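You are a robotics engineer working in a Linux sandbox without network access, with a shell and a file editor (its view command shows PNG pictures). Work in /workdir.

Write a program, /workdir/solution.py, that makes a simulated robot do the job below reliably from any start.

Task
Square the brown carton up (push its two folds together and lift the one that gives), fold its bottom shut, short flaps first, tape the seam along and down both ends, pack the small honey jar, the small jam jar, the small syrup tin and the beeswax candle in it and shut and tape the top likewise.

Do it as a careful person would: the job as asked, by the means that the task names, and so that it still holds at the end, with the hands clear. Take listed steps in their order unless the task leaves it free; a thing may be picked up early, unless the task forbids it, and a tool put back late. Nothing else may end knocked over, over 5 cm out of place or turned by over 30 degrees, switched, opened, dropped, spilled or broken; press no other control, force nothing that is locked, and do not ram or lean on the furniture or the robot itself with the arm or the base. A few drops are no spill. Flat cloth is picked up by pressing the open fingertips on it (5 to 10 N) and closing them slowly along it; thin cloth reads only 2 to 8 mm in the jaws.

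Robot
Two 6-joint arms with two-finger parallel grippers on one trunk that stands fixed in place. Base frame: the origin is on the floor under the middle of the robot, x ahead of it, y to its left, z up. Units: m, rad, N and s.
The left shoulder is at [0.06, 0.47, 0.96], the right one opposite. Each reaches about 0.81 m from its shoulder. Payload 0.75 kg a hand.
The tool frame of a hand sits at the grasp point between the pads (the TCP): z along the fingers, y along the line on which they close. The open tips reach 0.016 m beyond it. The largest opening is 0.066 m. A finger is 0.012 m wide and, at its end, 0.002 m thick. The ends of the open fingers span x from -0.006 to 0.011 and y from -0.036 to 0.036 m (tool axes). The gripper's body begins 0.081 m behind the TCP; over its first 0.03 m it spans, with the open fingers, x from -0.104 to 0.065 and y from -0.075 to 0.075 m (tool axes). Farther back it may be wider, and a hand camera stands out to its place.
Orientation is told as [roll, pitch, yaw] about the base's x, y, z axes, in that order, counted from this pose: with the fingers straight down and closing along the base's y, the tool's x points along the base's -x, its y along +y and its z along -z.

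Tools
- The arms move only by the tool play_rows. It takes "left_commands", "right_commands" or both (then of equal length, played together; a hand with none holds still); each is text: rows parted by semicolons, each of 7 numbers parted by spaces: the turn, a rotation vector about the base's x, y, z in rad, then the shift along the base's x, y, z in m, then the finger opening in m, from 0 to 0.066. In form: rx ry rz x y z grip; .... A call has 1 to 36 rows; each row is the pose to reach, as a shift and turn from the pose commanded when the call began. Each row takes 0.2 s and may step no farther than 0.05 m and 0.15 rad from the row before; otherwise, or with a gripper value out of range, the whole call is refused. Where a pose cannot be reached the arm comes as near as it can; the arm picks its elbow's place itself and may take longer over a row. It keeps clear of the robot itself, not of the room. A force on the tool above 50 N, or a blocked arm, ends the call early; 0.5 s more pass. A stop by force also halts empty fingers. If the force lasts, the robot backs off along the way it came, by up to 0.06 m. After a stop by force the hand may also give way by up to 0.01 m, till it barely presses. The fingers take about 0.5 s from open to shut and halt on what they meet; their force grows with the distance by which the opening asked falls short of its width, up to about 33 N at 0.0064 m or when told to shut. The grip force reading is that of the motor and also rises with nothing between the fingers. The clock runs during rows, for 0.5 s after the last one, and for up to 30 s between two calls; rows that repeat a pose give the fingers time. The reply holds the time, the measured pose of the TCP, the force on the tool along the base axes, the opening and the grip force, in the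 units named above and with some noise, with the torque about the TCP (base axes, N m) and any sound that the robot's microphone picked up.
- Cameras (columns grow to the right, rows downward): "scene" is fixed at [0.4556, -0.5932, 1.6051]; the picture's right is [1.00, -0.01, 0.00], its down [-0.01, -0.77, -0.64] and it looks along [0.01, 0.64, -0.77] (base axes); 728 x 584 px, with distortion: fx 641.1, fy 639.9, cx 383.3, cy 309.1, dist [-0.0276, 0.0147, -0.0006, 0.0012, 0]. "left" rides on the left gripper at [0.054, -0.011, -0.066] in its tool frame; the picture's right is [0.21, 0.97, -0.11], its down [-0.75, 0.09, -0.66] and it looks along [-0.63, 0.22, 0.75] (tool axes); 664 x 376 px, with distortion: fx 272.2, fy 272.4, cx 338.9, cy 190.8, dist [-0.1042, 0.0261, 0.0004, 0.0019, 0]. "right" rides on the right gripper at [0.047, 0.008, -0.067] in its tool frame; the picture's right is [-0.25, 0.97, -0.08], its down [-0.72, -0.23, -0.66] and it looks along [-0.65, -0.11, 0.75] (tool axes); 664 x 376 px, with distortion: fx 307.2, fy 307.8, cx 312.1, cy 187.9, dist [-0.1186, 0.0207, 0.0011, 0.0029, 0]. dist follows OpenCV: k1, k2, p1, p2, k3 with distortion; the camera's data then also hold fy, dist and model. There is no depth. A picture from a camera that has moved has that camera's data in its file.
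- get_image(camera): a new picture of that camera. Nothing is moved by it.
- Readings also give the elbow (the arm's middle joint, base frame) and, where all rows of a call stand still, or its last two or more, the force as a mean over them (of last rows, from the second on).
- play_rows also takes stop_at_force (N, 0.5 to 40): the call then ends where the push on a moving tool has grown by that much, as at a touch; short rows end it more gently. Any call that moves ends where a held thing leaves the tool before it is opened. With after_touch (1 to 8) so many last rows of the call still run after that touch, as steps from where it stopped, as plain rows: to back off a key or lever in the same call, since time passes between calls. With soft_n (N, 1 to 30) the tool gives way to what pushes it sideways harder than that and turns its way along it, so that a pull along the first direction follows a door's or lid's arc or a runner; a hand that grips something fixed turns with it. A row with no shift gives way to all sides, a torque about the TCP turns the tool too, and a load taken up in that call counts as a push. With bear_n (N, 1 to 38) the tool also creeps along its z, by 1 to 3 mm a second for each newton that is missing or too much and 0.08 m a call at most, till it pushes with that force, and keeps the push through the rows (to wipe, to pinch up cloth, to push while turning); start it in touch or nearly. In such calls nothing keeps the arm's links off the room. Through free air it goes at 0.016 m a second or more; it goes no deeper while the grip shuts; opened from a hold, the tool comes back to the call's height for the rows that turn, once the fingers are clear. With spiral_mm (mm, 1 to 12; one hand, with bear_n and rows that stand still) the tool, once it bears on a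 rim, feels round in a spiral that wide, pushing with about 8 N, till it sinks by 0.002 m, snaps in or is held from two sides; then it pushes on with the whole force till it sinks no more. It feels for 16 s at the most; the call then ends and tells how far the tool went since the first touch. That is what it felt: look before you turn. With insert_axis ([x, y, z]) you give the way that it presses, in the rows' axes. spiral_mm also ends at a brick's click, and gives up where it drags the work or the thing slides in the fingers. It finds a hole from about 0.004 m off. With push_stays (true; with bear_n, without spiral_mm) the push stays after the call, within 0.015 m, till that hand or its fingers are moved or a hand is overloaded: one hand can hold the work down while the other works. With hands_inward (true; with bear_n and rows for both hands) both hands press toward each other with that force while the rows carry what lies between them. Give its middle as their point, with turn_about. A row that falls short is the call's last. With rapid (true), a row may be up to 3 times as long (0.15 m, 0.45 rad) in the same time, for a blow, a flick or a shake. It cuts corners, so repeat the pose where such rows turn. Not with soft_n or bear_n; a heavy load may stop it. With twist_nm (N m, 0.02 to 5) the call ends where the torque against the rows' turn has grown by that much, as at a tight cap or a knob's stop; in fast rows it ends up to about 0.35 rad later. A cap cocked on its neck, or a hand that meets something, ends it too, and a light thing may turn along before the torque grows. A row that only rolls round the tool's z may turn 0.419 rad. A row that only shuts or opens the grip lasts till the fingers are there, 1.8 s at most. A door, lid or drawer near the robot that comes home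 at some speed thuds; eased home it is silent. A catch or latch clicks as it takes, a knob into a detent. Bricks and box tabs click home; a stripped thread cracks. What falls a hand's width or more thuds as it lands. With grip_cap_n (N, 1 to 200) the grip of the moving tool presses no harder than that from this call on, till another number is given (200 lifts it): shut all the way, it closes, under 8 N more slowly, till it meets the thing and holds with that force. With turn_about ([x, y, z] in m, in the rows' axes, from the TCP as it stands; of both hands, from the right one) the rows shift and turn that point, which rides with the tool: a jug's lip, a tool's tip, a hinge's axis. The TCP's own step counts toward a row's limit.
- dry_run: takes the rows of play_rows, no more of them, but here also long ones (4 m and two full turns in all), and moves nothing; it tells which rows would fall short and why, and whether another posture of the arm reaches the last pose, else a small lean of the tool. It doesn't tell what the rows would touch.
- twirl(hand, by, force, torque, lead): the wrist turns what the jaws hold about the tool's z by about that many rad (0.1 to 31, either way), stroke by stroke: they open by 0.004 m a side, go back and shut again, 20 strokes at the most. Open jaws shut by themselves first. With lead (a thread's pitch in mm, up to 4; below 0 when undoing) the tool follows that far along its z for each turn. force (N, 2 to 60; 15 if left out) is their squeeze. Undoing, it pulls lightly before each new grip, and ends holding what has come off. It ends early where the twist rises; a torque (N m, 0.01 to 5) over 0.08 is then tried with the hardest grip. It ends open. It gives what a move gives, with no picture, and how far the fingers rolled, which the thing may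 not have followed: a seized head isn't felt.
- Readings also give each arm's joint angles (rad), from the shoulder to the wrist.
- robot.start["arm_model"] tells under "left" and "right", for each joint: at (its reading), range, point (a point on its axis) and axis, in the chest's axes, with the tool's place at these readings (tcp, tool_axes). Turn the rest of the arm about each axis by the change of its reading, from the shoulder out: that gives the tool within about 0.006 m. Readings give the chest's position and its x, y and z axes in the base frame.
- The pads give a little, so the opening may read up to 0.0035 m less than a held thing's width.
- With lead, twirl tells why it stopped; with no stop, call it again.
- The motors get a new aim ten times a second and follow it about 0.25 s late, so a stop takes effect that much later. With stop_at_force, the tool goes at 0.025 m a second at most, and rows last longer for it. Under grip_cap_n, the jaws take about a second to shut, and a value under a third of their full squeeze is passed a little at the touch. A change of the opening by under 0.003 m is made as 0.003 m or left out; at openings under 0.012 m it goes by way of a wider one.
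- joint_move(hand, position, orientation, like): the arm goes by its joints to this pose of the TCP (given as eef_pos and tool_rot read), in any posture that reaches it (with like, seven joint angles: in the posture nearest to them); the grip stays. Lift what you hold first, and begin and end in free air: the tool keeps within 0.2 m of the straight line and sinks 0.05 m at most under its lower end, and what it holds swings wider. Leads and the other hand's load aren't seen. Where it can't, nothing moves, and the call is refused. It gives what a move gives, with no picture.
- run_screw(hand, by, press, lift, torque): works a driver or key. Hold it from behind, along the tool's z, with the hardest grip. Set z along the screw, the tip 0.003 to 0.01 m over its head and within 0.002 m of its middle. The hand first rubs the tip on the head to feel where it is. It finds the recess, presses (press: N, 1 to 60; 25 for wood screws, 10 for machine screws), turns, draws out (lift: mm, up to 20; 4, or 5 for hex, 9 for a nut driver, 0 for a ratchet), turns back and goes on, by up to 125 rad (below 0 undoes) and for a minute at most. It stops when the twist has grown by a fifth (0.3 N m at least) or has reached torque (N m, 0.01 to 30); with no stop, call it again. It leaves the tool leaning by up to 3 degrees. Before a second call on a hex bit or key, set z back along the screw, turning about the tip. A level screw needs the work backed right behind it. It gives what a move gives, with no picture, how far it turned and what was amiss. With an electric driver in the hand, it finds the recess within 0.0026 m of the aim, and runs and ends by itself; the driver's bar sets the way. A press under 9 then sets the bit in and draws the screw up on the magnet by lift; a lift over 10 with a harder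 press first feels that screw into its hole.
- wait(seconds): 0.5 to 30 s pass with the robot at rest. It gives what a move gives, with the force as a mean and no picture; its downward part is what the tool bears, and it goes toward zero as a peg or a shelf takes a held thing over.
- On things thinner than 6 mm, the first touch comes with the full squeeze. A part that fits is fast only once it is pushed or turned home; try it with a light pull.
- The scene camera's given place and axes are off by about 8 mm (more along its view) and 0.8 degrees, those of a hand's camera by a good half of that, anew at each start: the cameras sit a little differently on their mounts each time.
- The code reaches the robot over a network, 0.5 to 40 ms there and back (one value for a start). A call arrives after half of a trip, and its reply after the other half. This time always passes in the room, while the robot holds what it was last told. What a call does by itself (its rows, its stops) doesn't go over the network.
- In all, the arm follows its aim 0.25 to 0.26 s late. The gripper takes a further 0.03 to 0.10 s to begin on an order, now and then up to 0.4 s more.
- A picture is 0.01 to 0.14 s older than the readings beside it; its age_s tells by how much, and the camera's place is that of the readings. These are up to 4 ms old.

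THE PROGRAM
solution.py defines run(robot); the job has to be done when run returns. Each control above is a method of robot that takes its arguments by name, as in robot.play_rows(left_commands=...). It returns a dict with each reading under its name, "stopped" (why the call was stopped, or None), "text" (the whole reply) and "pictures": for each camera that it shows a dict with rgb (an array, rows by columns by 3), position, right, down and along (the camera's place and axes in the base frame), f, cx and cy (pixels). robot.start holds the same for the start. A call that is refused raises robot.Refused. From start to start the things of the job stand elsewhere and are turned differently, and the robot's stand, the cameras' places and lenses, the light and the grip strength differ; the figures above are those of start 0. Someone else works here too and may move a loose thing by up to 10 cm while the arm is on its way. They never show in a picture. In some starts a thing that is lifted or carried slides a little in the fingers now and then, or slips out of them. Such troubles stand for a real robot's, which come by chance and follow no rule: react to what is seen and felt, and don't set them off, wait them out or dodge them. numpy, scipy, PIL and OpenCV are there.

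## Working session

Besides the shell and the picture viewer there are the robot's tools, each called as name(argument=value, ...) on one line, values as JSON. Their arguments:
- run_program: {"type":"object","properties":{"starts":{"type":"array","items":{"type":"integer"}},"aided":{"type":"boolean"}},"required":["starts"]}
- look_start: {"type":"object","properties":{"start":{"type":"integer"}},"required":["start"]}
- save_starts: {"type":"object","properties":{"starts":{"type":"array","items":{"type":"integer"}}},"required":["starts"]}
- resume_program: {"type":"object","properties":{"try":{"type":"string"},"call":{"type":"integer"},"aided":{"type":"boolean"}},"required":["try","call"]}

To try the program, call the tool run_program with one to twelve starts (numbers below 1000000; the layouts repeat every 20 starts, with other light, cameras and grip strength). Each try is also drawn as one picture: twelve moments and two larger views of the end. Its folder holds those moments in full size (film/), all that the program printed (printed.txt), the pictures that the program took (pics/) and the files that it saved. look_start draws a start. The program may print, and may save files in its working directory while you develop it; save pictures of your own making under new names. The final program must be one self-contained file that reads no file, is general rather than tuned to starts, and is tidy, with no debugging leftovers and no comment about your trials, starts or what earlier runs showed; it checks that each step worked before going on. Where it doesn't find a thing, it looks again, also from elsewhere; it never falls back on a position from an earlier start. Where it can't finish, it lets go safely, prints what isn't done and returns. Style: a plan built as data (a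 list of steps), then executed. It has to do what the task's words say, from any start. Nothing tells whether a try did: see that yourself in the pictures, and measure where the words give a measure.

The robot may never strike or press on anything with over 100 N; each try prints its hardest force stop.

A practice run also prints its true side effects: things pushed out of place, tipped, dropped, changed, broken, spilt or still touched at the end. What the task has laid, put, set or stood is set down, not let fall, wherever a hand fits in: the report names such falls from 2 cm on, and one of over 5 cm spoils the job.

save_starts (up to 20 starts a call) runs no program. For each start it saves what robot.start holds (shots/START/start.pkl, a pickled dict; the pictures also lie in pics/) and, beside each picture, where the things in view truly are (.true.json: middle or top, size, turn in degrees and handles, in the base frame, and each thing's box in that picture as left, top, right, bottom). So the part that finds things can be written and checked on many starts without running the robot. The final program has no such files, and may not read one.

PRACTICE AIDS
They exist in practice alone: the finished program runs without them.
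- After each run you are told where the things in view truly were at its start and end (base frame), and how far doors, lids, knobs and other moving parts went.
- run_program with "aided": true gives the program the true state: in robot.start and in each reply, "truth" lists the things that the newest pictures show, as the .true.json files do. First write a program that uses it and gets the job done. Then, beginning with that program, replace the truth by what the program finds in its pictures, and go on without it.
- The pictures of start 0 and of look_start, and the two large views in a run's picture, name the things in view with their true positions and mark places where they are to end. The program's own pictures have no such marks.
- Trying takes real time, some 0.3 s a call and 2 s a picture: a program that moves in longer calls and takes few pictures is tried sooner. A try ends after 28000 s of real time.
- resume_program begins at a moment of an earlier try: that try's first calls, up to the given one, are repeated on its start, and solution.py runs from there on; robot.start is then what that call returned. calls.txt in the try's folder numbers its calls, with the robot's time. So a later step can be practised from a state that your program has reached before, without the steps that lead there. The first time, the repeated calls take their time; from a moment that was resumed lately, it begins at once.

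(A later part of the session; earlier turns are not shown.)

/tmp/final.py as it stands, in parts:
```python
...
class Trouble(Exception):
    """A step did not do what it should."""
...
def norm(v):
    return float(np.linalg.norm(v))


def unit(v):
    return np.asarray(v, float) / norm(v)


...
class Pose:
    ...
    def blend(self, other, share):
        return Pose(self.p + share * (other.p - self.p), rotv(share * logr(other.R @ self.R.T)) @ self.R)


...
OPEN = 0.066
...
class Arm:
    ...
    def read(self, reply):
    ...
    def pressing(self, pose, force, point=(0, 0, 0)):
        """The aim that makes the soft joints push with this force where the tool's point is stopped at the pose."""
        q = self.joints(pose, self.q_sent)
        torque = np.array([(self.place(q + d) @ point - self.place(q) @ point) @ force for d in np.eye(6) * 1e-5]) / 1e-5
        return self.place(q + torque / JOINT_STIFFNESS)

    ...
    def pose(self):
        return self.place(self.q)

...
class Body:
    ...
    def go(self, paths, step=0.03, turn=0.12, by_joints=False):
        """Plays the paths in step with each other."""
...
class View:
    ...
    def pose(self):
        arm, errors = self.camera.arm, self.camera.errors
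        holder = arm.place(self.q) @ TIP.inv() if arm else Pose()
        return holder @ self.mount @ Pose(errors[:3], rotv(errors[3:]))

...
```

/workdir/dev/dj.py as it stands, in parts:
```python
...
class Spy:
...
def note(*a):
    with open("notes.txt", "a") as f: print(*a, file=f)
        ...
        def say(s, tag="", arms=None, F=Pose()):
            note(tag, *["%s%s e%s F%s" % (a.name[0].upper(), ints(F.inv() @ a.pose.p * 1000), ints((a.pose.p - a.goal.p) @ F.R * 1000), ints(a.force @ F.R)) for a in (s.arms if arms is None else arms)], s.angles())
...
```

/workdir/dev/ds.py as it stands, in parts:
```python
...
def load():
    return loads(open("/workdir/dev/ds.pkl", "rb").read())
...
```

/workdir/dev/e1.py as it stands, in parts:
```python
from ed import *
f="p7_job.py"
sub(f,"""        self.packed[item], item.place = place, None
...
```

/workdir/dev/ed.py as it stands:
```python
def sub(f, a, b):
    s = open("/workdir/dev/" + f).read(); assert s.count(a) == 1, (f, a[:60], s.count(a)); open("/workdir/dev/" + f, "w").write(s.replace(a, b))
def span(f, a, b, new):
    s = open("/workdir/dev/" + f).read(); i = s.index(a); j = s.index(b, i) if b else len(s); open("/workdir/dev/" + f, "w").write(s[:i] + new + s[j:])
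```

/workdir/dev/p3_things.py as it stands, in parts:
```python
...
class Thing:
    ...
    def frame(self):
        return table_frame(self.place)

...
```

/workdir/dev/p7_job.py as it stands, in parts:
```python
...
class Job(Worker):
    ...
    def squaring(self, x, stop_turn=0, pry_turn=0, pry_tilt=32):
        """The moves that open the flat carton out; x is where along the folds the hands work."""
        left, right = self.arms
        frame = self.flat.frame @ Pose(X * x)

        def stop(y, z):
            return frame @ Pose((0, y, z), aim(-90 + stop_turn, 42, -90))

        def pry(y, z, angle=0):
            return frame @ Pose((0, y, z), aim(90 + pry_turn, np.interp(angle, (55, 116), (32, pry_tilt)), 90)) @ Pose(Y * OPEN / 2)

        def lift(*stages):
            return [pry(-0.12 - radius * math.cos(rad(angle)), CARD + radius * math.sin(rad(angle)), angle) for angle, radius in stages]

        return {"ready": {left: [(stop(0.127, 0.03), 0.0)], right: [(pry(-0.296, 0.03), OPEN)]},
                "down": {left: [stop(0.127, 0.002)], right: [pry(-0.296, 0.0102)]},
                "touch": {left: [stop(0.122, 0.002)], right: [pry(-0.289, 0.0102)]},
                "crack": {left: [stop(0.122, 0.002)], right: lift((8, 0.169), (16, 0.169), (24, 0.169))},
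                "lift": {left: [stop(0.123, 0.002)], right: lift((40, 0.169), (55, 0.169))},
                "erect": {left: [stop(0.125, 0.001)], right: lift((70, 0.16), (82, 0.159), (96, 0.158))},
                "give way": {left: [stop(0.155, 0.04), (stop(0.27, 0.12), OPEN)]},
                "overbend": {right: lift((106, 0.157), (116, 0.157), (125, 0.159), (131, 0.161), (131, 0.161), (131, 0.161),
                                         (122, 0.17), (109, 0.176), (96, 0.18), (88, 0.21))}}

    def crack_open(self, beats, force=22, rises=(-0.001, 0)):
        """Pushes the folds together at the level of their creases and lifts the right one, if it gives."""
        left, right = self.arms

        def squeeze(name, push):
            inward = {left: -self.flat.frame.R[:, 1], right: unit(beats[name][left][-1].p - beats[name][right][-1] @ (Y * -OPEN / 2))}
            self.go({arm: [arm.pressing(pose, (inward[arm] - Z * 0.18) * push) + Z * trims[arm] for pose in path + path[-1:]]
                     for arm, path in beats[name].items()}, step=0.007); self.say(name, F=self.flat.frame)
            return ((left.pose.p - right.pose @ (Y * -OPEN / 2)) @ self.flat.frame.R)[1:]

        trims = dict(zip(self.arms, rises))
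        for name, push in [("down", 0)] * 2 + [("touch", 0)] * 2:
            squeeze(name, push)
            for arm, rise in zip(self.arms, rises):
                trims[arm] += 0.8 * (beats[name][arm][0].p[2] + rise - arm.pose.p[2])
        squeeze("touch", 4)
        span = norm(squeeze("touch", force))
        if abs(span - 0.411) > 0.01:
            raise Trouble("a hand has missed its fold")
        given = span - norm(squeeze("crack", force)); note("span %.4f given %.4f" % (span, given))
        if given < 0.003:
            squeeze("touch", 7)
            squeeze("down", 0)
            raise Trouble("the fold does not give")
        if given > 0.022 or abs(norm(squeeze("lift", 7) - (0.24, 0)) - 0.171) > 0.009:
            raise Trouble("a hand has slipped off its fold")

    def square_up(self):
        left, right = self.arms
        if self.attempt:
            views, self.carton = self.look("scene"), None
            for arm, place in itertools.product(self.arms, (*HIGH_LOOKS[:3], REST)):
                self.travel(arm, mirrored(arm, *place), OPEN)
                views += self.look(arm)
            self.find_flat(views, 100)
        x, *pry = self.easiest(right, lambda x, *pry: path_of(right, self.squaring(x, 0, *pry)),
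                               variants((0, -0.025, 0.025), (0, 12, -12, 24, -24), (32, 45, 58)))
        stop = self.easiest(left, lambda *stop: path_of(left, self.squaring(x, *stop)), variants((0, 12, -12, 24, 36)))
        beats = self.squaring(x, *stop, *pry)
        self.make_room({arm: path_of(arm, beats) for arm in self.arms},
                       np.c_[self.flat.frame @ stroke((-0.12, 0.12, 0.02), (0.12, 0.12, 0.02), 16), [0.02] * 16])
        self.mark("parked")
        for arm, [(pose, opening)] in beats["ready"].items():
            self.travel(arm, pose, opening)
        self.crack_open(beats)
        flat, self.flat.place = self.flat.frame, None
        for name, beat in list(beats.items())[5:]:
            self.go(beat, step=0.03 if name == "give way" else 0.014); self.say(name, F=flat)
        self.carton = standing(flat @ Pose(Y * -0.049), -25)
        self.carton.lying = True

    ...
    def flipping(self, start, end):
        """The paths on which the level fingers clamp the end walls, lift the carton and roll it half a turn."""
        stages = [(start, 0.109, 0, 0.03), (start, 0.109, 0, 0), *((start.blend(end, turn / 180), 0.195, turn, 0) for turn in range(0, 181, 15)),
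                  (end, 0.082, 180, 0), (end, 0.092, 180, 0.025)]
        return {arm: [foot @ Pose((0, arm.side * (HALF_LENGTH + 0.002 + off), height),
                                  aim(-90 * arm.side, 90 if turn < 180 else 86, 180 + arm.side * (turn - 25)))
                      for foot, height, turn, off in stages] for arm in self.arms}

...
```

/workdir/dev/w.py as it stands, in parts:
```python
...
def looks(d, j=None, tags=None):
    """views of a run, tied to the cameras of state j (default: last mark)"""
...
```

run_program(starts=[513,506,507,600,603,612,615,618], aided=true)

```text
start 513: the program ran to its end; ended at 979 s after 470 calls; force stops 0; side effects: none; picture: runs/106_start513/film.png
truly, at the start (base frame, m): brown carton middle [0.444, 0.042, 0.735], turned -107.0 degrees; small honey jar middle [0.374, -0.336, 0.767], turned 171.0 degrees; brown carton inside top [0.402, 0.055, 0.821], turned -107.0 degrees; small jam jar middle [0.673, -0.358, 0.764], turned -95.0 degrees; small syrup tin middle [0.667, 0.221, 0.768], turned -142.0 degrees; beeswax candle middle [0.449, 0.247, 0.763], turned 96.0 degrees; brown carton back bottom flap middle [0.305, -0.094, 0.745], turned to 0.0 degrees (shut 90.0, open 0.0); brown carton back wall middle [0.395, -0.121, 0.745], turned to 178.0 degrees (shut 90.0, open 0.0); brown carton left bottom flap middle [0.368, 0.101, 0.742], turned to 0.0 degrees (shut 90.0, open 0.0); brown carton front bottom flap middle [0.355, 0.069, 0.735], turned to 0.0 degrees (shut 90.0, open 0.0); brown carton left wall middle [0.455, 0.075, 0.742], turned to 2.0 degrees (shut 90.0, open 0.0); brown carton back top flap middle [0.485, -0.148, 0.745], turned to 0.0 degrees (shut 90.0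, open 0.0); brown carton left top flap middle [0.541, 0.049, 0.742], turned to 0.0 degrees (shut 90.0, open 0.0); brown carton front top flap middle [0.534, 0.014, 0.735], turned to 0.0 degrees (shut 90.0, open 0.0)
truly, at the end (base frame, m): brown carton middle [0.456, -0.013, 0.785], turned -48.0 degrees; red tape gun middle [0.491, -0.508, 0.762], turned -43.0 degrees; brown carton back top flap middle [0.362, -0.104, 0.836], turned to 90.2 degrees (shut 90.0, open 0.0); brown carton back wall middle [0.33, -0.133, 0.785], turned to 91.8 degrees (shut 90.0, open 0.0); brown carton right top flap middle [0.444, -0.132, 0.832], turned to 90.0 degrees (shut 90.0, open 0.0); brown carton right wall middle [0.474, -0.164, 0.785], turned to 88.2 degrees (shut 90.0, open 0.0)
truly, parts that move: brown carton back bottom flap turns from 90 (shut) to 0 (open) degrees: 0 at the start, -0.9 to 90.3 on the way, 90 at the end; brown carton back wall turns from 90 (shut) to 0 (open) degrees: 178 at the start, 83.8 to 178 on the way, 91.8 at the end; brown carton left bottom flap turns from 90 (shut) to 0 (open) degrees: 0 at the start, 0 to 139.8 on the way, 89.7 at the end; brown carton front bottom flap turns from 90 (shut) to 0 (open) degrees: 0 at the start, -0.8 to 90.3 on the way, 90 at the end; brown carton left wall turns from 90 (shut) to 0 (open) degrees: 2 at the start, 2 to 96.2 on the way, 88.2 at the end; brown carton back top flap turns from 90 (shut) to 0 (open) degrees: 0 at the start, -12 to 90.3 on the way, 90.2 at the end; brown carton left top flap turns from 90 (shut) to 0 (open) degrees: 0 at the start, 0 to 148.1 on the way, 90 at the end; brown carton front top flap turns from 90 (shut) to 0 (open) degrees: 0 at the start, -11.5 to 90.3 on the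 way, 90.3 at the end
reached clear

start 506: the program ran to its end; ended at 992 s after 463 calls; force stops 0; side effects: none; picture: runs/106_start506/film.png
truly, at the start (base frame, m): brown carton middle [0.445, 0.125, 0.74], turned -86.0 degrees; small honey jar middle [0.679, -0.189, 0.773], turned 143.0 degrees; brown carton inside top [0.4, 0.122, 0.827], turned -86.0 degrees; small jam jar middle [0.532, -0.221, 0.77], turned 24.0 degrees; small syrup tin middle [0.412, 0.323, 0.774], turned 88.0 degrees; beeswax candle middle [0.334, 0.426, 0.768], turned -19.0 degrees; brown carton back bottom flap middle [0.363, -0.051, 0.75], turned to 0.0 degrees (shut 90.0, open 0.0); brown carton back wall middle [0.457, -0.045, 0.75], turned to 178.0 degrees (shut 90.0, open 0.0); brown carton front bottom flap middle [0.351, 0.118, 0.74], turned to 0.0 degrees (shut 90.0, open 0.0); brown carton back top flap middle [0.55, -0.038, 0.75], turned to 0.0 degrees (shut 90.0, open 0.0); brown carton left bottom flap middle [0.352, 0.153, 0.747], turned to 0.0 degrees (shut 90.0, open 0.0); brown carton left wall middle [0.442, 0.16, 0.747], turned to 2.0 degrees (shut 90.0, open 0.0); brown carton front top flap middle [0.538, 0.131, 0.74], turned to 0.0 degrees (shut 90.0, open 0.0); brown carton left top flap middle [0.532, 0.166, 0.747], turned to 0.0 degrees (shut 90.0, open 0.0); red tape gun middle [0.587, -0.348, 0.768], turned -24.0 degrees
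truly, at the end (base frame, m): brown carton middle [0.476, -0.008, 0.791], turned -49.0 degrees; brown carton back wall middle [0.347, -0.125, 0.791], turned to 91.7 degrees (shut 90.0, open 0.0); brown carton back top flap middle [0.38, -0.097, 0.841], turned to 90.2 degrees (shut 90.0, open 0.0); brown carton right top flap middle [0.462, -0.127, 0.838], turned to 90.0 degrees (shut 90.0, open 0.0); red tape gun middle [0.574, -0.346, 0.768], turned -26.0 degrees; brown carton right wall middle [0.491, -0.159, 0.791], turned to 88.3 degrees (shut 90.0, open 0.0)
truly, parts that move: brown carton back bottom flap turns from 90 (shut) to 0 (open) degrees: 0 at the start, -1.3 to 90.3 on the way, 90 at the end; brown carton back wall turns from 90 (shut) to 0 (open) degrees: 178 at the start, 85 to 178 on the way, 91.7 at the end; brown carton front bottom flap turns from 90 (shut) to 0 (open) degrees: 0 at the start, -1.4 to 90.3 on the way, 90 at the end; brown carton back top flap turns from 90 (shut) to 0 (open) degrees: 0 at the start, -12.4 to 90.3 on the way, 90.2 at the end; brown carton left bottom flap turns from 90 (shut) to 0 (open) degrees: 0 at the start, 0 to 138.4 on the way, 89.7 at the end; brown carton left wall turns from 90 (shut) to 0 (open) degrees: 2 at the start, 2 to 95 on the way, 88.3 at the end; brown carton front top flap turns from 90 (shut) to 0 (open) degrees: 0 at the start, -14 to 90.3 on the way, 90.3 at the end; brown carton left top flap turns from 90 (shut) to 0 (open) degrees: 0 at the start, 0 to 148.8 on the way, 90 at the end
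reached clear

start 507: the program ran to its end; ended at 907 s after 435 calls; force stops 0; side effects: none; picture: runs/106_start507/film.png
truly, at the start (base frame, m): small honey jar middle [0.351, 0.247, 0.775], turned -174.0 degrees; brown carton inside top [0.392, 0.017, 0.829], turned -102.0 degrees; small jam jar middle [0.483, 0.26, 0.772], turned 170.0 degrees; small syrup tin middle [0.303, -0.389, 0.776], turned 125.0 degrees; beeswax candle middle [0.565, -0.293, 0.77], turned 32.0 degrees; brown carton back wall middle [0.4, -0.158, 0.752], turned to 178.0 degrees (shut 90.0, open 0.0); brown carton right wall middle [0.393, -0.193, 0.746], turned to 2.0 degrees (shut 90.0, open 0.0); brown carton back bottom flap middle [0.308, -0.139, 0.752], turned to 0.0 degrees (shut 90.0, open 0.0); brown carton right bottom flap middle [0.305, -0.174, 0.746], turned to -0.0 degrees (shut 90.0, open 0.0); brown carton back top flap middle [0.492, -0.178, 0.752], turned to 0.0 degrees (shut 90.0, open 0.0); brown carton right top flap middle [0.481, -0.211, 0.746], turned to -0.0 degrees (shut 90.0, open 0.0); brown carton left bottom flap middle [0.354, 0.061, 0.75], turned to 0.0 degrees (shut 90.0, open 0.0); brown carton front bottom flap middle [0.343, 0.027, 0.743], turned to 0.0 degrees (shut 90.0, open 0.0); brown carton left wall middle [0.442, 0.042, 0.75], turned to 2.0 degrees (shut 90.0, open 0.0); brown carton front top flap middle [0.527, -0.011, 0.743], turned to 0.0 degrees (shut 90.0, open 0.0); brown carton left top flap middle [0.53, 0.024, 0.75], turned to 0.0 degrees (shut 90.0, open 0.0)
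truly, at the end (base frame, m): brown carton middle [0.474, -0.005, 0.793], turned -46.0 degrees; red tape gun middle [0.525, -0.478, 0.77], turned -63.0 degrees; brown carton back wall middle [0.353, -0.13, 0.793], turned to 91.5 degrees (shut 90.0, open 0.0); brown carton back top flap middle [0.384, -0.099, 0.844], turned to 90.2 degrees (shut 90.0, open 0.0); brown carton right top flap middle [0.468, -0.124, 0.84], turned to 90.0 degrees (shut 90.0, open 0.0); brown carton right wall middle [0.499, -0.154, 0.793], turned to 88.5 degrees (shut 90.0, open 0.0)
truly, parts that move: brown carton back wall turns from 90 (shut) to 0 (open) degrees: 178 at the start, 84 to 178 on the way, 91.5 at the end; brown carton right wall turns from 90 (shut) to 0 (open) degrees: 2 at the start, 2 to 96 on the way, 88.5 at the end; brown carton back bottom flap turns from 90 (shut) to 0 (open) degrees: 0 at the start, -1 to 90.3 on the way, 90 at the end; brown carton right bottom flap turns from 90 (shut) to 0 (open) degrees: -0 at the start, -0 to 96.6 on the way, 89.7 at the end; brown carton back top flap turns from 90 (shut) to 0 (open) degrees: 0 at the start, -11.6 to 90.3 on the way, 90.2 at the end; brown carton right top flap turns from 90 (shut) to 0 (open) degrees: -0 at the start, -0 to 99 on the way, 90 at the end; brown carton left bottom flap turns from 90 (shut) to 0 (open) degrees: 0 at the start, 0 to 132.5 on the way, 89.7 at the end; brown carton front bottom flap turns from 90 (shut) to 0 (open) degrees: 0 at the start, -1.2 to 90.3 on the way, 90 at the end
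reached clear

start 600: the program ran to its end; ended at 1056 s after 521 calls; force stops 0; side effects: none; picture: runs/106_start600/film.png
truly, at the start (base frame, m): brown carton middle [0.456, 0.081, 0.743], turned -80.0 degrees; small honey jar middle [0.403, 0.283, 0.775], turned 103.0 degrees; brown carton inside top [0.412, 0.073, 0.829], turned -80.0 degrees; small jam jar middle [0.425, -0.256, 0.772], turned 124.0 degrees; small syrup tin middle [0.517, 0.371, 0.776], turned 4.0 degrees; beeswax candle middle [0.571, -0.24, 0.769], turned -100.0 degrees; brown carton back bottom flap middle [0.392, -0.102, 0.753], turned to 0.0 degrees (shut 90.0, open 0.0); brown carton right bottom flap middle [0.402, -0.136, 0.746], turned to -0.0 degrees (shut 90.0, open 0.0); brown carton back wall middle [0.485, -0.087, 0.753], turned to 178.0 degrees (shut 90.0, open 0.0); brown carton right wall middle [0.491, -0.121, 0.746], turned to 2.0 degrees (shut 90.0, open 0.0); brown carton left wall middle [0.451, 0.116, 0.75], turned to 2.0 degrees (shut 90.0, open 0.0); brown carton front bottom flap middle [0.364, 0.065, 0.743], turned to 0.0 degrees (shut 90.0, open 0.0); brown carton left top flap middle [0.539, 0.131, 0.75], turned to 0.0 degrees (shut 90.0, open 0.0); brown carton left bottom flap middle [0.362, 0.101, 0.75], turned to 0.0 degrees (shut 90.0, open 0.0); brown carton back top flap middle [0.577, -0.071, 0.753], turned to 0.0 degrees (shut 90.0, open 0.0); brown carton front top flap middle [0.549, 0.097, 0.743], turned to 0.0 degrees (shut 90.0, open 0.0)
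truly, at the end (base frame, m): brown carton middle [0.478, -0.01, 0.793], turned -48.0 degrees; brown carton back wall middle [0.354, -0.131, 0.793], turned to 92.3 degrees (shut 90.0, open 0.0); brown carton back top flap middle [0.386, -0.102, 0.844], turned to 90.2 degrees (shut 90.0, open 0.0); brown carton right top flap middle [0.467, -0.13, 0.84], turned to 90.0 degrees (shut 90.0, open 0.0); brown carton right wall middle [0.497, -0.161, 0.793], turned to 87.7 degrees (shut 90.0, open 0.0)
truly, parts that move: brown carton back bottom flap turns from 90 (shut) to 0 (open) degrees: 0 at the start, -0.7 to 90.3 on the way, 90 at the end; brown carton right bottom flap turns from 90 (shut) to 0 (open) degrees: -0 at the start, -0 to 100.1 on the way, 89.7 at the end; brown carton back wall turns from 90 (shut) to 0 (open) degrees: 178 at the start, 81.4 to 178 on the way, 92.3 at the end; brown carton right wall turns from 90 (shut) to 0 (open) degrees: 2 at the start, 2 to 98.6 on the way, 87.7 at the end; brown carton left wall turns from 90 (shut) to 0 (open) degrees: 2 at the start, 2 to 98.6 on the way, 87.7 at the end; brown carton front bottom flap turns from 90 (shut) to 0 (open) degrees: 0 at the start, 0 to 90.3 on the way, 90 at the end; brown carton left top flap turns from 90 (shut) to 0 (open) degrees: 0 at the start, 0 to 149.4 on the way, 90 at the end; brown carton left bottom flap turns from 90 (shut) to 0 (open) degrees: 0 at the start, 0 to 148.3 on the way, 89.7 at the end
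Could not pack the candle: the move was stopped in row 1 (right hand): the held thing left the tool; the commanded pose is now the measured one
reached clear

start 603: the program ran to its end; ended at 970 s after 449 calls; force stops 0; side effects: none; picture: runs/106_start603/film.png
truly, at the start (base frame, m): brown carton middle [0.443, 0.155, 0.739], turned -91.0 degrees; small honey jar middle [0.548, -0.183, 0.772], turned 129.0 degrees; brown carton inside top [0.398, 0.155, 0.826], turned -91.0 degrees; small jam jar middle [0.333, 0.387, 0.769], turned -74.0 degrees; small syrup tin middle [0.559, 0.342, 0.773], turned 150.0 degrees; beeswax candle middle [0.485, -0.194, 0.767], turned 71.0 degrees; brown carton back bottom flap middle [0.346, -0.014, 0.749], turned to 0.0 degrees (shut 90.0, open 0.0); brown carton right bottom flap middle [0.35, -0.049, 0.742], turned to -0.0 degrees (shut 90.0, open 0.0); brown carton back wall middle [0.44, -0.015, 0.749], turned to 178.0 degrees (shut 90.0, open 0.0); brown carton right wall middle [0.44, -0.051, 0.742], turned to 2.0 degrees (shut 90.0, open 0.0); brown carton right top flap middle [0.53, -0.052, 0.742], turned to -0.0 degrees (shut 90.0, open 0.0); brown carton back top flap middle [0.534, -0.017, 0.749], turned to 0.0 degrees (shut 90.0, open 0.0); brown carton left wall middle [0.443, 0.19, 0.746], turned to 2.0 degrees (shut 90.0, open 0.0); brown carton left bottom flap middle [0.354, 0.191, 0.746], turned to 0.0 degrees (shut 90.0, open 0.0); brown carton front bottom flap middle [0.349, 0.156, 0.739], turned to 0.0 degrees (shut 90.0, open 0.0); brown carton left top flap middle [0.533, 0.188, 0.746], turned to 0.0 degrees (shut 90.0, open 0.0)
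truly, at the end (base frame, m): brown carton middle [0.466, -0.005, 0.79], turned -47.0 degrees; brown carton back wall middle [0.34, -0.125, 0.79], turned to 90.6 degrees (shut 90.0, open 0.0); brown carton back top flap middle [0.372, -0.096, 0.84], turned to 90.2 degrees (shut 90.0, open 0.0); brown carton right top flap middle [0.456, -0.123, 0.837], turned to 90.0 degrees (shut 90.0, open 0.0); brown carton right wall middle [0.486, -0.154, 0.79], turned to 89.4 degrees (shut 90.0, open 0.0); red tape gun middle [0.565, -0.303, 0.767], turned 31.0 degrees
truly, parts that move: brown carton back bottom flap turns from 90 (shut) to 0 (open) degrees: 0 at the start, -1.1 to 90.3 on the way, 90 at the end; brown carton right bottom flap turns from 90 (shut) to 0 (open) degrees: -0 at the start, -0 to 101.7 on the way, 89.7 at the end; brown carton back wall turns from 90 (shut) to 0 (open) degrees: 178 at the start, 83.2 to 178 on the way, 90.6 at the end; brown carton right wall turns from 90 (shut) to 0 (open) degrees: 2 at the start, 2 to 96.8 on the way, 89.4 at the end; brown carton right top flap turns from 90 (shut) to 0 (open) degrees: -0 at the start, -0 to 101.7 on the way, 90 at the end; brown carton back top flap turns from 90 (shut) to 0 (open) degrees: 0 at the start, -11.8 to 90.3 on the way, 90.2 at the end; brown carton left wall turns from 90 (shut) to 0 (open) degrees: 2 at the start, 2 to 96.8 on the way, 89.4 at the end; brown carton left bottom flap turns from 90 (shut) to 0 (open) degrees: 0 at the start, 0 to 148.6 on the way, 89.7 at the end
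reached clear

start 612: the program ran to its end; ended at 1001 s after 472 calls; force stops 0; side effects: none; picture: runs/106_start612/film.png
truly, at the start (base frame, m): small honey jar middle [0.598, 0.182, 0.767], turned -10.0 degrees; brown carton inside top [0.426, -0.016, 0.822], turned -87.0 degrees; small jam jar middle [0.678, -0.377, 0.764], turned 4.0 degrees; small syrup tin middle [0.472, -0.345, 0.769], turned -77.0 degrees; beeswax candle middle [0.684, 0.158, 0.763], turned -61.0 degrees; brown carton back bottom flap middle [0.387, -0.188, 0.745], turned to 0.0 degrees (shut 90.0, open 0.0); brown carton right bottom flap middle [0.393, -0.223, 0.738], turned to -0.0 degrees (shut 90.0, open 0.0); brown carton back wall middle [0.481, -0.183, 0.745], turned to 178.0 degrees (shut 90.0, open 0.0); brown carton front bottom flap middle [0.377, -0.019, 0.735], turned to 0.0 degrees (shut 90.0, open 0.0); brown carton right wall middle [0.483, -0.218, 0.738], turned to 2.0 degrees (shut 90.0, open 0.0); brown carton left bottom flap middle [0.378, 0.016, 0.742], turned to 0.0 degrees (shut 90.0, open 0.0); brown carton left wall middle [0.468, 0.022, 0.742], turned to 2.0 degrees (shut 90.0, open 0.0); brown carton back top flap middle [0.574, -0.177, 0.745], turned to 0.0 degrees (shut 90.0, open 0.0); brown carton right top flap middle [0.572, -0.212, 0.738], turned to -0.0 degrees (shut 90.0, open 0.0); brown carton front top flap middle [0.564, -0.007, 0.735], turned to 0.0 degrees (shut 90.0, open 0.0); brown carton left top flap middle [0.558, 0.027, 0.742], turned to 0.0 degrees (shut 90.0, open 0.0)
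truly, at the end (base frame, m): brown carton middle [0.504, -0.007, 0.786], turned -47.0 degrees; brown carton back wall middle [0.379, -0.128, 0.786], turned to 91.4 degrees (shut 90.0, open 0.0); brown carton back top flap middle [0.411, -0.098, 0.836], turned to 90.2 degrees (shut 90.0, open 0.0); red tape gun middle [0.593, -0.528, 0.762], turned 56.0 degrees; brown carton right top flap middle [0.495, -0.125, 0.832], turned to 90.0 degrees (shut 90.0, open 0.0)
truly, parts that move: brown carton back bottom flap turns from 90 (shut) to 0 (open) degrees: 0 at the start, -2.7 to 90.3 on the way, 90 at the end; brown carton right bottom flap turns from 90 (shut) to 0 (open) degrees: -0 at the start, -0 to 100.4 on the way, 89.7 at the end; brown carton back wall turns from 90 (shut) to 0 (open) degrees: 178 at the start, 84.8 to 178 on the way, 91.4 at the end; brown carton front bottom flap turns from 90 (shut) to 0 (open) degrees: 0 at the start, -1.5 to 90.3 on the way, 90 at the end; brown carton right wall turns from 90 (shut) to 0 (open) degrees: 2 at the start, 2 to 95.2 on the way, 88.6 at the end; brown carton left bottom flap turns from 90 (shut) to 0 (open) degrees: 0 at the start, 0 to 148.8 on the way, 89.7 at the end; brown carton left wall turns from 90 (shut) to 0 (open) degrees: 2 at the start, 2 to 95.2 on the way, 88.6 at the end; brown carton back top flap turns from 90 (shut) to 0 (open) degrees: 0 at the start, -12.1 to 90.3 on the way, 90.2 at the end
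reached clear

start 615: the program ran to its end; ended at 1047 s after 521 calls; force stops 1, the hardest at 50 N; side effects: none; picture: runs/106_start615/film.png
truly, at the start (base frame, m): brown carton middle [0.446, -0.018, 0.733], turned -98.0 degrees; small honey jar middle [0.365, -0.369, 0.765], turned -106.0 degrees; brown carton inside top [0.402, -0.012, 0.82], turned -98.0 degrees; small jam jar middle [0.65, 0.203, 0.762], turned -90.0 degrees; small syrup tin middle [0.668, -0.295, 0.767], turned -20.0 degrees; beeswax candle middle [0.512, 0.196, 0.761], turned -111.0 degrees; brown carton back wall middle [0.421, -0.186, 0.743], turned to 178.0 degrees (shut 90.0, open 0.0); brown carton back bottom flap middle [0.328, -0.173, 0.743], turned to 0.0 degrees (shut 90.0, open 0.0); brown carton back top flap middle [0.514, -0.2, 0.743], turned to 0.0 degrees (shut 90.0, open 0.0); brown carton front bottom flap middle [0.353, -0.005, 0.733], turned to 0.0 degrees (shut 90.0, open 0.0); brown carton front top flap middle [0.539, -0.032, 0.733], turned to 0.0 degrees (shut 90.0, open 0.0); brown carton left wall middle [0.451, 0.016, 0.74], turned to 2.0 degrees (shut 90.0, open 0.0); brown carton left bottom flap middle [0.362, 0.03, 0.74], turned to 0.0 degrees (shut 90.0, open 0.0); brown carton left top flap middle [0.54, 0.003, 0.74], turned to 0.0 degrees (shut 90.0, open 0.0); red tape gun middle [0.594, -0.528, 0.76], turned -40.0 degrees
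truly, at the end (base frame, m): brown carton middle [0.47, -0.006, 0.784], turned -46.0 degrees; brown carton back wall middle [0.35, -0.132, 0.784], turned to 92.3 degrees (shut 90.0, open 0.0); brown carton back top flap middle [0.381, -0.102, 0.834], turned to 90.2 degrees (shut 90.0, open 0.0); red tape gun middle [0.58, -0.516, 0.76], turned -39.0 degrees; brown carton right wall middle [0.495, -0.156, 0.784], turned to 87.7 degrees (shut 90.0, open 0.0)
truly, parts that move: brown carton back wall turns from 90 (shut) to 0 (open) degrees: 178 at the start, 83.8 to 178 on the way, 92.3 at the end; brown carton back bottom flap turns from 90 (shut) to 0 (open) degrees: 0 at the start, -1.1 to 90.3 on the way, 90 at the end; brown carton back top flap turns from 90 (shut) to 0 (open) degrees: 0 at the start, -12 to 90.3 on the way, 90.2 at the end; brown carton front bottom flap turns from 90 (shut) to 0 (open) degrees: 0 at the start, -0.7 to 90.3 on the way, 90 at the end; brown carton front top flap turns from 90 (shut) to 0 (open) degrees: 0 at the start, -9.4 to 90.3 on the way, 90.3 at the end; brown carton left wall turns from 90 (shut) to 0 (open) degrees: 2 at the start, 2 to 96.2 on the way, 87.7 at the end; brown carton left bottom flap turns from 90 (shut) to 0 (open) degrees: 0 at the start, 0 to 137.5 on the way, 89.7 at the end; brown carton left top flap turns from 90 (shut) to 0 (open) degrees: 0 at the start, 0 to 149 on the way, 90 at the end
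Could not square the carton up: a hand has missed its fold
Could not turn the carton over: the move was stopped in row 30 (left hand): the force on the tool passed its limit at 50 N (the readings are from after the stop); the commanded pose is now the measured one
reached clear

start 618: the program ran to its end; ended at 987 s after 451 calls; force stops 0; side effects: none; picture: runs/106_start618/film.png
truly, at the start (base frame, m): brown carton middle [0.432, 0.033, 0.738], turned -85.0 degrees; small honey jar middle [0.64, 0.286, 0.771], turned -42.0 degrees; brown carton inside top [0.388, 0.029, 0.825], turned -85.0 degrees; small jam jar middle [0.405, -0.379, 0.768], turned -94.0 degrees; small syrup tin middle [0.581, -0.296, 0.772], turned 60.0 degrees; beeswax candle middle [0.412, 0.337, 0.765], turned 126.0 degrees; brown carton left wall middle [0.429, 0.068, 0.745], turned to 2.0 degrees (shut 90.0, open 0.0); brown carton left bottom flap middle [0.339, 0.06, 0.745], turned to 0.0 degrees (shut 90.0, open 0.0); brown carton front bottom flap middle [0.339, 0.024, 0.738], turned to 0.0 degrees (shut 90.0, open 0.0); brown carton left top flap middle [0.519, 0.076, 0.745], turned to 0.0 degrees (shut 90.0, open 0.0); brown carton front top flap middle [0.526, 0.041, 0.738], turned to 0.0 degrees (shut 90.0, open 0.0); brown carton back bottom flap middle [0.354, -0.145, 0.748], turned to 0.0 degrees (shut 90.0, open 0.0); brown carton back wall middle [0.448, -0.136, 0.748], turned to 178.0 degrees (shut 90.0, open 0.0); brown carton back top flap middle [0.541, -0.128, 0.748], turned to 0.0 degrees (shut 90.0, open 0.0)
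truly, at the end (base frame, m): brown carton middle [0.463, -0.007, 0.789], turned -44.0 degrees; brown carton back wall middle [0.344, -0.133, 0.789], turned to 91.4 degrees (shut 90.0, open 0.0); brown carton back top flap middle [0.375, -0.103, 0.84], turned to 90.2 degrees (shut 90.0, open 0.0); red tape gun middle [0.566, -0.48, 0.766], turned 44.0 degrees; brown carton right wall middle [0.491, -0.155, 0.789], turned to 88.6 degrees (shut 90.0, open 0.0)
truly, parts that move: brown carton left wall turns from 90 (shut) to 0 (open) degrees: 2 at the start, 2 to 94.8 on the way, 88.6 at the end; brown carton left bottom flap turns from 90 (shut) to 0 (open) degrees: 0 at the start, 0 to 129.8 on the way, 89.7 at the end; brown carton front bottom flap turns from 90 (shut) to 0 (open) degrees: 0 at the start, -1.1 to 90.3 on the way, 90 at the end; brown carton left top flap turns from 90 (shut) to 0 (open) degrees: 0 at the start, 0 to 148.2 on the way, 90 at the end; brown carton front top flap turns from 90 (shut) to 0 (open) degrees: 0 at the start, -12 to 90.3 on the way, 90.3 at the end; brown carton back bottom flap turns from 90 (shut) to 0 (open) degrees: 0 at the start, -1 to 90.3 on the way, 90 at the end; brown carton back wall turns from 90 (shut) to 0 (open) degrees: 178 at the start, 85.2 to 178 on the way, 91.4 at the end; brown carton back top flap turns from 90 (shut) to 0 (open) degrees: 0 at the start, -12.2 to 90.3 on the way, 90.2 at the end
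reached clear
```

```bash
cd /workdir; f=runs/106_start615; grep -v easiest $f/notes.txt | sed -n '/MARK parked/,/^lift/p' | cut -c1-150; grep -v easiest $f/notes.txt | sed -n '/MARK tape /,/MARK turn_over/p' | cut -c1-190; n=$(grep "^TEXT.*50 N" $f/notes.txt | cut -d' ' -f2); grep -E "^[LR] ($((n-1))|$n|$((n+1))|$((n+2))) " $f/trace.txt
```

```text
MARK parked call 80 t=117.2
down L(0,127,2) e(0,0,1) F(-11,6,9) R(-3,-270,24) e(-3,-2,-4) F(-6,-3,4) lw=2
down L(0,127,2) e(0,0,2) F(-11,6,10) R(-4,-269,25) e(-4,-1,-5) F(-1,-1,-6) lw=2
touch L(2,126,2) e(2,4,3) F(-12,8,10) R(0,-261,30) e(0,0,-2) F(-2,-1,-5) lw=2
touch L(3,124,2) e(3,2,4) F(-12,9,12) R(2,-261,30) e(2,0,0) F(-6,-4,4) lw=2
touch L(4,121,2) e(6,4,3) F(-11,9,10) R(0,-256,29) e(1,1,-1) F(-6,-4,4) lw=2
touch L(-13,91,6) e(1,1,-1) F(-7,3,3) R(-6,-239,34) e(0,0,-2) F(-8,-3,4) lw=2
TROUBLE square the carton up [1568] a hand has missed its fold
flat 0.39 344 0.22
MARK parked call 111 t=155.2
down L(-1,125,2) e(-1,-2,1) F(-10,6,8) R(2,-269,27) e(2,-1,-1) F(-1,-1,4) lw=2
down L(-1,124,2) e(-1,-3,2) F(-12,7,10) R(2,-269,26) e(2,-1,-2) F(6,2,-4) lw=2
touch L(1,123,2) e(1,1,3) F(-10,9,10) R(0,-261,27) e(0,0,-3) F(-3,-3,-4) lw=2
touch L(1,122,2) e(1,0,4) F(-10,9,11) R(0,-261,27) e(0,0,-3) F(-2,-1,-6) lw=2
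touch L(3,122,2) e(5,5,3) F(-8,10,10) R(0,-261,28) e(2,-4,-3) F(-4,-7,-5) lw=2
touch L(4,122,2) e(17,28,-5) F(-9,29,6) R(2,-259,30) e(9,-21,-6) F(-4,-26,4) lw=3
crack L(4,122,2) e(17,28,-5) F(-12,27,5) R(2,-244,94) e(10,-20,-2) F(-5,-22,2) lw=25
span 0.4092 given 0.0088
lift L(4,122,2) e(8,8,2) F(7,3,5) R(0,-187,161) e(3,-4,0) F(-2,-5,-3) lw=56
MARK tape call 239 t=458.7
carry:1975 L(1,128,16) e(1,0,-2) F(4,11,1) R(1,-128,14) e(1,-1,-4) F(17,-10,-2) kb=90 fb=90 lb=90 lw=88 rb=90
    (1,2,0) yaw-1 sh-2/-2
carry:1977 L(1,131,16) e(1,3,-2) F(-8,8,1) R(0,-129,17) e(0,-1,-1) F(10,2,-4) kb=90 fb=90 lb=90 lw=88 rb=90
    (6,0,0) yaw-6 sh-2/-2
fit 0.66
track moved17 (0,0,0) yaw-0 sh-1/-2 fl(90,90,90,90)/(90,90,90,90)
MARK across call 250 t=476.9
TEXT 251 stopped in row 30 (left hand): the force on the tool passed its limit at 50 N (the readings are from after the stop); the commanded pose is now the measured one
TROUBLE turn the carton over [1997, 1972, 1200, 233, 271, 2221, 1178] the move was stopped in row 30 (left hand): the force on the tool passed its limit at 50 N
fit 0.65
track moved0 (0,-1,0) yaw-0 sh-1/-2 fl(90,90,90,90)/(90,90,90,90)
carry:1975 L(1,122,-23) e(6,4,2) F(-6,18,1) R(2,-126,-26) e(7,-9,1) F(-9,-13,9) kb=90 fb=90 lb=90 lw=88 rb=90
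    (1,3,0) yaw-1 sh-1/-2
carry:1977 L(2,125,30) e(6,9,-3) F(-7,10,6) R(-3,-124,28) e(2,-7,-4) F(-8,-12,6) kb=90 fb=90 lb=90 lw=88 rb=90
    (-2,0,0) yaw2 sh0/2
fit 0.70
track moved4 (-1,1,0) yaw0 sh2/2 fl(-1,1,3,0)/(-1,0,1,0)
MARK turn_over call 275 t=541.4
L 251 (397,83,839) (3,1,4) q(-52,83,198,-207,139,-75) (0,-1,0,0,0,-2) F(0,1,4) w0.0502/0
R 251 (293,-228,1083) (0,-1,0) q(75,-28,176,11,139,-9) (0,0,0,0,0,0) F(2,0,1) w0.0657/0
L 252 (400,84,843) (0,0,0) q(-52,82,197,-207,139,-77) (0,0,0,0,0,0) F(-2,1,4) w0.0502/0
R 252 (293,-229,1083) (0,0,0) q(75,-28,176,11,139,-9) (0,0,0,0,0,0) F(0,0,1) w0.0657/0
L 253 (400,84,893) (-5,1,-6) q(-52,66,203,-205,134,-86) (0,0,1,0,0,2) F(7,-4,-8) w0.0502/0
R 253 (293,-229,1083) (0,0,0) q(75,-28,176,11,139,-9) (0,0,0,0,0,0) F(1,1,2) w0.0657/0
```

```bash
cd /workdir/dev; cat > fm.py <<'E'
import pickle,numpy as np,sys
def records(path):
    with open(path,"rb") as f:
        while True:
            try: yield pickle.load(f)
            except EOFError: return
for d in sys.argv[1:]:
    last=None
    for r in records(f'/workdir/runs/{d}/looks.pkl'):
        if r['tag'] not in ('start','survey','parked'): break
        if 'back wall' in r['fresh']:
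            c=np.round(np.array(r['T']['back wall']['centre'])*1000)
            if last is None or np.abs(c-last).max()>0: print(d,r['n'],c)
            last=c
E
python3 fm.py 106_start615 104_start507 102_start402 103_start409; cd ..; python3 - <<'E'
import glob,re
for f in sorted(glob.glob('runs/09[7-9]_*/notes.txt')+glob.glob('runs/10*_*/notes.txt')):
    t=open(f).read().split('MARK parked')[1:]
    for b in t:
        L=b.split('\n')[1:9]
        z=[re.findall(r'[LR]\((-?\d+),(-?\d+),(-?\d+)\)',l) for l in L[:6]]
        if any(len(x)<2 for x in z): continue
        res='ok' if L[7].startswith('span') and float(L[7].split()[-1])>.003 else L[6][:40]
        print(f[5:17],'L',*[x[0][2] for x in z],'R',*[x[1][2] for x in z],'span4',int(z[4][0][1])-int(z[4][1][1]),res)
E
```

```text
106_start615 4 [ 421. -186.  743.]
106_start615 95 [ 420. -216.  743.]
106_start615 126 [ 427. -131.  890.]
104_start507 4 [ 400. -158.  752.]
104_start507 97 [ 403. -144.  752.]
104_start507 128 [ 397. -179.  752.]
104_start507 159 [415. -95. 901.]
102_start402 4 [ 370. -137.  742.]
102_start402 97 [ 373. -124.  742.]
102_start402 128 [400. -14. 894.]
103_start409 4 [ 364. -147.  752.]
103_start409 108 [ 372. -137.  752.]
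103_start409 138 [ 358. -172.  752.]
103_start409 169 [392. -86. 902.]
097_start302 L 1 1 1 1 1 1 R 26 25 28 28 29 31 span4 382 ok
097_start303 L 1 1 1 1 2 4 R 27 28 27 27 27 28 span4 382 ok
097_start304 L 0 1 0 0 2 3 R 27 27 27 28 29 27 span4 384 ok
097_start309 L 2 2 2 2 2 2 R 26 27 28 28 28 29 span4 383 ok
097_start310 L 1 2 1 1 1 2 R 29 28 27 28 28 29 span4 382 ok
097_start311 L 1 0 1 1 2 4 R 27 27 28 27 27 27 span4 381 ok
098_start304 L 0 0 1 1 2 4 R 28 28 26 26 26 27 span4 383 ok
098_start308 L 1 1 1 1 1 1 R 28 27 26 26 29 29 span4 382 ok
098_start311 L 1 1 0 1 2 3 R 26 27 28 28 28 29 span4 381 ok
098_start314 L 1 1 1 1 1 1 R 26 26 29 29 28 30 span4 383 ok
098_start315 L 2 2 2 2 2 2 R 26 27 29 28 29 29 span4 382 ok
098_start316 L 1 1 1 1 3 5 R 26 27 27 28 29 28 span4 382 ok
098_start317 L 1 1 1 1 1 0 R 27 27 27 27 28 30 span4 382 ok
098_start319 L 1 1 1 1 1 1 R 27 26 29 29 28 30 span4 386 ok
102_start304 L 0 0 1 1 2 3 R 27 28 26 27 27 28 span4 384 ok
102_start314 L 1 1 1 1 1 1 R 26 26 29 28 29 31 span4 383 ok
102_start400 L 1 1 1 1 1 4 R 25 25 29 29 29 27 span4 383 ok
102_start401 L 2 2 2 2 2 2 R 25 27 28 28 28 29 span4 383 ok
102_start402 L 1 1 2 1 1 2 R 25 26 27 28 30 32 span4 384 TEXT 88 stopped in row 1 (left hand): th
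102_start402 L 1 1 1 1 1 2 R 27 28 31 31 30 33 span4 384 ok
102_start403 L 1 1 1 1 1 3 R 25 25 30 29 29 30 span4 382 ok
102_start405 L 1 1 1 1 1 1 R 26 26 29 29 29 31 span4 382 ok
102_start406 L 1 1 1 1 2 2 R 26 26 28 28 29 30 span4 382 ok
103_start314 L 1 1 1 1 1 1 R 25 28 29 28 28 30 span4 383 ok
103_start401 L 2 2 2 2 2 2 R 26 26 30 30 27 27 span4 382 ok
103_start402 L 1 1 1 1 1 1 R 27 27 27 27 29 30 span4 384 ok
103_start405 L 1 1 1 1 1 1 R 26 26 30 29 28 30 span4 381 ok
103_start409 L 2 2 2 2 2 2 R 26 26 29 28 29 30 span4 383 TEXT 99 stopped in row 2 (left hand): th
103_start409 L 2 2 2 2 2 3 R 28 28 32 30 32 44 span4 382 TROUBLE square the carton up [1562] a ha
103_start409 L 2 2 2 2 2 3 R 24 24 27 26 27 31 span4 384 ok
103_start411 L 1 1 0 1 1 3 R 27 27 28 28 28 28 span4 381 ok
103_start412 L 2 2 2 2 2 4 R 26 27 27 28 28 29 span4 382 ok
103_start419 L 1 1 1 1 1 1 R 27 27 29 27 28 29 span4 386 ok
104_start500 L 0 0 1 1 1 3 R 25 25 30 29 29 29 span4 383 ok
104_start503 L 1 1 1 1 1 1 R 27 28 27 27 28 29 span4 382 ok
104_start504 L 0 0 0 1 2 4 R 26 26 28 28 28 27 span4 383 ok
104_start506 L 1 1 2 1 3 5 R 24 25 25 26 26 26 span4 382 crack L(2,119,7) e(11,24,-7) F(-5,27,-1)
104_start507 L 2 2 2 2 2 2 R 25 26 29 30 28 30 span4 381 TEXT 88 stopped in row 2 (left hand): th
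104_start507 L 2 2 2 2 2 3 R 25 29 33 31 31 41 span4 380 TROUBLE square the carton up [1559] a ha
104_start507 L 2 2 2 2 2 2 R 24 24 27 28 26 28 span4 381 ok
104_start508 L 2 2 1 1 1 2 R 27 28 26 26 29 29 span4 382 ok
104_start510 L 1 1 1 1 1 1 R 28 28 27 27 28 29 span4 382 ok
104_start513 L 1 1 1 1 1 1 R 27 28 27 28 28 30 span4 382 ok
104_start515 L 3 3 3 3 3 3 R 28 27 28 28 28 28 span4 382 ok
104_start516 L 1 1 1 1 1 4 R 26 27 27 27 28 28 span4 382 ok
104_start517 L 1 0 1 1 2 1 R 28 27 27 28 27 30 span4 382 ok
104_start518 L 2 2 1 1 2 3 R 27 27 27 28 28 28 span4 382 ok
106_start506 L 1 1 2 1 2 1 R 26 28 27 28 29 29 span4 382 ok
106_start507 L 2 2 2 2 2 2 R 25 26 29 29 28 30 span4 382 ok
106_start513 L 1 1 1 1 1 1 R 28 28 26 27 27 29 span4 382 ok
106_start600 L 0 0 1 1 1 4 R 25 27 30 28 28 26 span4 382 ok
106_start603 L 1 2 1 1 1 1 R 27 28 27 27 27 29 span4 382 ok
106_start612 L 1 1 1 1 1 3 R 27 28 27 27 27 28 span4 382 ok
106_start615 L 2 2 2 2 2 6 R 24 25 30 30 29 34 span4 377 TROUBLE square the carton up [1568] a ha
106_start615 L 2 2 2 2 2 2 R 27 26 27 27 28 30 span4 383 ok
106_start618 L 2 2 2 2 2 3 R 27 27 28 28 28 28 span4 382 ok
```

```bash
cd /workdir; for f in runs/10[246]_*/notes.txt; do grep "^carry" $f | tail -2 | head -1 | cut -d' ' -f2-7 | sed "s|^|$(echo $f | cut -c6-17) |"; done | cut -c1-110 | head -30
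cd dev; cat > /tmp/e.py <<'E'
from ed import *
span("p7_job.py", "    def crack_open(self", "    def square_up(self", '''    def crack_open(self, beats, force=22):
        """Pushes the folds together at the level of their creases and lifts the right one, if it gives."""
        left, right = self.arms

        def squeeze(beat, push):
            inward = {left: -self.flat.frame.R[:, 1], right: unit(beat[left][-1].p - beat[right][-1] @ (Y * -OPEN / 2))}
            self.go({arm: [arm.pressing(pose, (inward[arm] - Z * 0.18) * push) + Z * trims[arm] for pose in path + path[-1:]]
                     for arm, path in beat.items()}, step=0.007); self.say("touch", F=self.flat.frame)
            return ((left.pose.p - right.pose @ (Y * -OPEN / 2)) @ self.flat.frame.R)[1:]

        trims = {left: 0, right: 0}
        squeeze(beats["down"], 0)
        for share in (0.25, 0.5, 0.75, 1):
            squeeze({arm: [beats["down"][arm][0].blend(beats["touch"][arm][0], share)] for arm in self.arms}, 0)
            for arm in self.arms:
                trims[arm] += 0.6 * (beats["touch"][arm][0].p[2] - arm.pose.p[2])
        squeeze(beats["touch"], 4)
        span = norm(squeeze(beats["touch"], force))
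        if abs(span - 0.411) > 0.01:
            raise Trouble("a hand has missed its fold")
        given = span - norm(squeeze(beats["crack"], force)); note("span %.4f given %.4f" % (span, given))
        if given < 0.003:
            squeeze(beats["touch"], 7)
            squeeze(beats["down"], 0)
            raise Trouble("the fold does not give")
        if given > 0.022 or abs(norm(squeeze(beats["lift"], 7) - (0.24, 0)) - 0.171) > 0.009:
            raise Trouble("a hand has slipped off its fold")

''')
sub("p7_job.py", '''{"ready": {left: [(stop(0.127, 0.03), 0.0)], right: [(pry(-0.296, 0.03), OPEN)]},
                "down": {left: [stop(0.127, 0.002)], right: [pry(-0.296, 0.0102)]},
                "touch": {left: [stop(0.122, 0.002)], right: [pry(-0.289, 0.0102)]},
                "crack": {left: [stop(0.122, 0.002)],''', '''{"ready": {left: [(stop(0.13, 0.03), 0.0)], right: [(pry(-0.303, 0.03), OPEN)]},
                "down": {left: [stop(0.13, 0.001)], right: [pry(-0.303, 0.01)]},
                "touch": {left: [stop(0.122, 0.001)], right: [pry(-0.289, 0.01)]},
                "crack": {left: [stop(0.122, 0.001)],''')
sub("p7_job.py", '''"lift": {left: [stop(0.123, 0.002)]''', '''"lift": {left: [stop(0.123, 0.001)]''')
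sub("p7_job.py", "90 if turn < 180 else 86", "90 if 0 < turn < 180 else 86")
E
PYTHONPATH=. python3 /tmp/e.py; ./m4
```

```text
104_start500 L(2,124,-25) e(8,7,0) F(-6,17,2) R(2,-123,-23) e(7,-6,5) F(-3,-14,0)
104_start503 L(-1,123,-25) e(5,6,0) F(-5,13,-1) R(4,-124,-23) e(8,-8,5) F(0,-10,-1)
104_start504 L(0,122,-23) e(6,5,2) F(-8,14,1) R(6,-125,-23) e(11,-9,5) F(-1,-11,-1)
104_start507 L(2,121,-22) e(7,4,3) F(-6,15,1) R(5,-125,-27) e(10,-9,1) F(-6,-13,7)
104_start508 L(2,123,-23) e(7,5,2) F(-7,15,1) R(4,-124,-23) e(9,-8,5) F(-3,-10,-1)
104_start510 L(0,124,-24) e(5,6,1) F(-8,15,1) R(4,-124,-26) e(8,-8,2) F(-3,-13,6)
104_start513 L(0,123,-24) e(5,5,1) F(-3,13,-1) R(3,-124,-25) e(7,-9,3) F(-5,-10,0)
104_start515 L(1,122,-22) e(6,4,3) F(-6,16,2) R(3,-126,-26) e(7,-10,2) F(-8,-12,9)
104_start516 L(-1,122,-24) e(5,5,1) F(-3,12,-2) R(5,-125,-22) e(10,-9,6) F(-4,-11,1)
104_start517 L(1,123,-24) e(6,6,1) F(-7,16,1) R(2,-124,-25) e(7,-7,2) F(-4,-12,0)
104_start518 L(2,123,-23) e(8,6,2) F(-6,16,2) R(5,-125,-21) e(10,-9,7) F(-2,-12,0)
106_start506 L(-1,121,-22) e(5,4,3) F(-6,12,2) R(4,-126,-24) e(9,-10,4) F(-4,-12,12)
106_start507 L(0,123,-22) e(5,6,3) F(-7,16,1) R(5,-125,-27) e(10,-9,1) F(-3,-13,6)
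106_start513 L(-1,123,-23) e(4,5,1) F(-5,13,2) R(3,-124,-25) e(8,-9,3) F(-3,-9,-1)
106_start600 L(-2,123,-25) e(3,6,0) F(-6,15,2) R(5,-125,-23) e(9,-8,5) F(-3,-11,0)
106_start603 L(-1,122,-23) e(4,4,2) F(-7,14,1) R(5,-125,-23) e(10,-8,5) F(-2,-10,1)
106_start612 L(1,122,-23) e(7,6,2) F(-6,15,2) R(3,-124,-25) e(8,-9,3) F(-1,-12,1)
106_start615 L(1,122,-23) e(6,4,2) F(-6,18,1) R(2,-126,-26) e(7,-9,1) F(-9,-13,9)
106_start618 L(2,123,-23) e(8,6,2) F(-7,17,3) R(6,-125,-22) e(11,-9,6) F(-1,-13,0)
0: run_wallT:stand-0,lay_tapeT:stand4; 1: run_wallT:stand1,lay_tapeT:stand5; 2: run_wallT:stand-0,lay_tapeT:stand4; 3: run_wallT:stand1,lay_tapeT:stand6; 4: run_wallT:stand2,lay_tapeT:stand6; 5: run_wallT:stand-1,lay_tapeT:stand3; 6: run_wallT:stand2,lay_tapeT:stand7; 7: run_wallT:stand-0,lay_tapeT:stand4; 8: run_wallT:stand1,lay_tapeT:stand5; 9: run_wallT:stand-2,lay_tapeT:stand3; 10: run_wallT:stand2,lay_tapeT:stand6; 11: run_wallT:stand2,lay_tapeT:stand7; 12: run_wallT:stand-2,lay_tapeT:stand2; 13: run_wallT:stand-3,lay_tapeT:stand1; 14: run_wallT:stand-2,lay_tapeT:stand3; 15: run_wallT:stand1,lay_tapeT:stand5; 16: run_wallT:stand1,lay_tapeT:stand5; 17: run_wallT:stand-2,lay_tapeT:stand3; 18: run_wallT:stand0,lay_tapeT:stand5; 19: run_wallT:stand2,lay_tapeT:stand6; 
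```

```bash
cd /workdir/dev; ./mkd
```

```text
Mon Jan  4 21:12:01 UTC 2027
```

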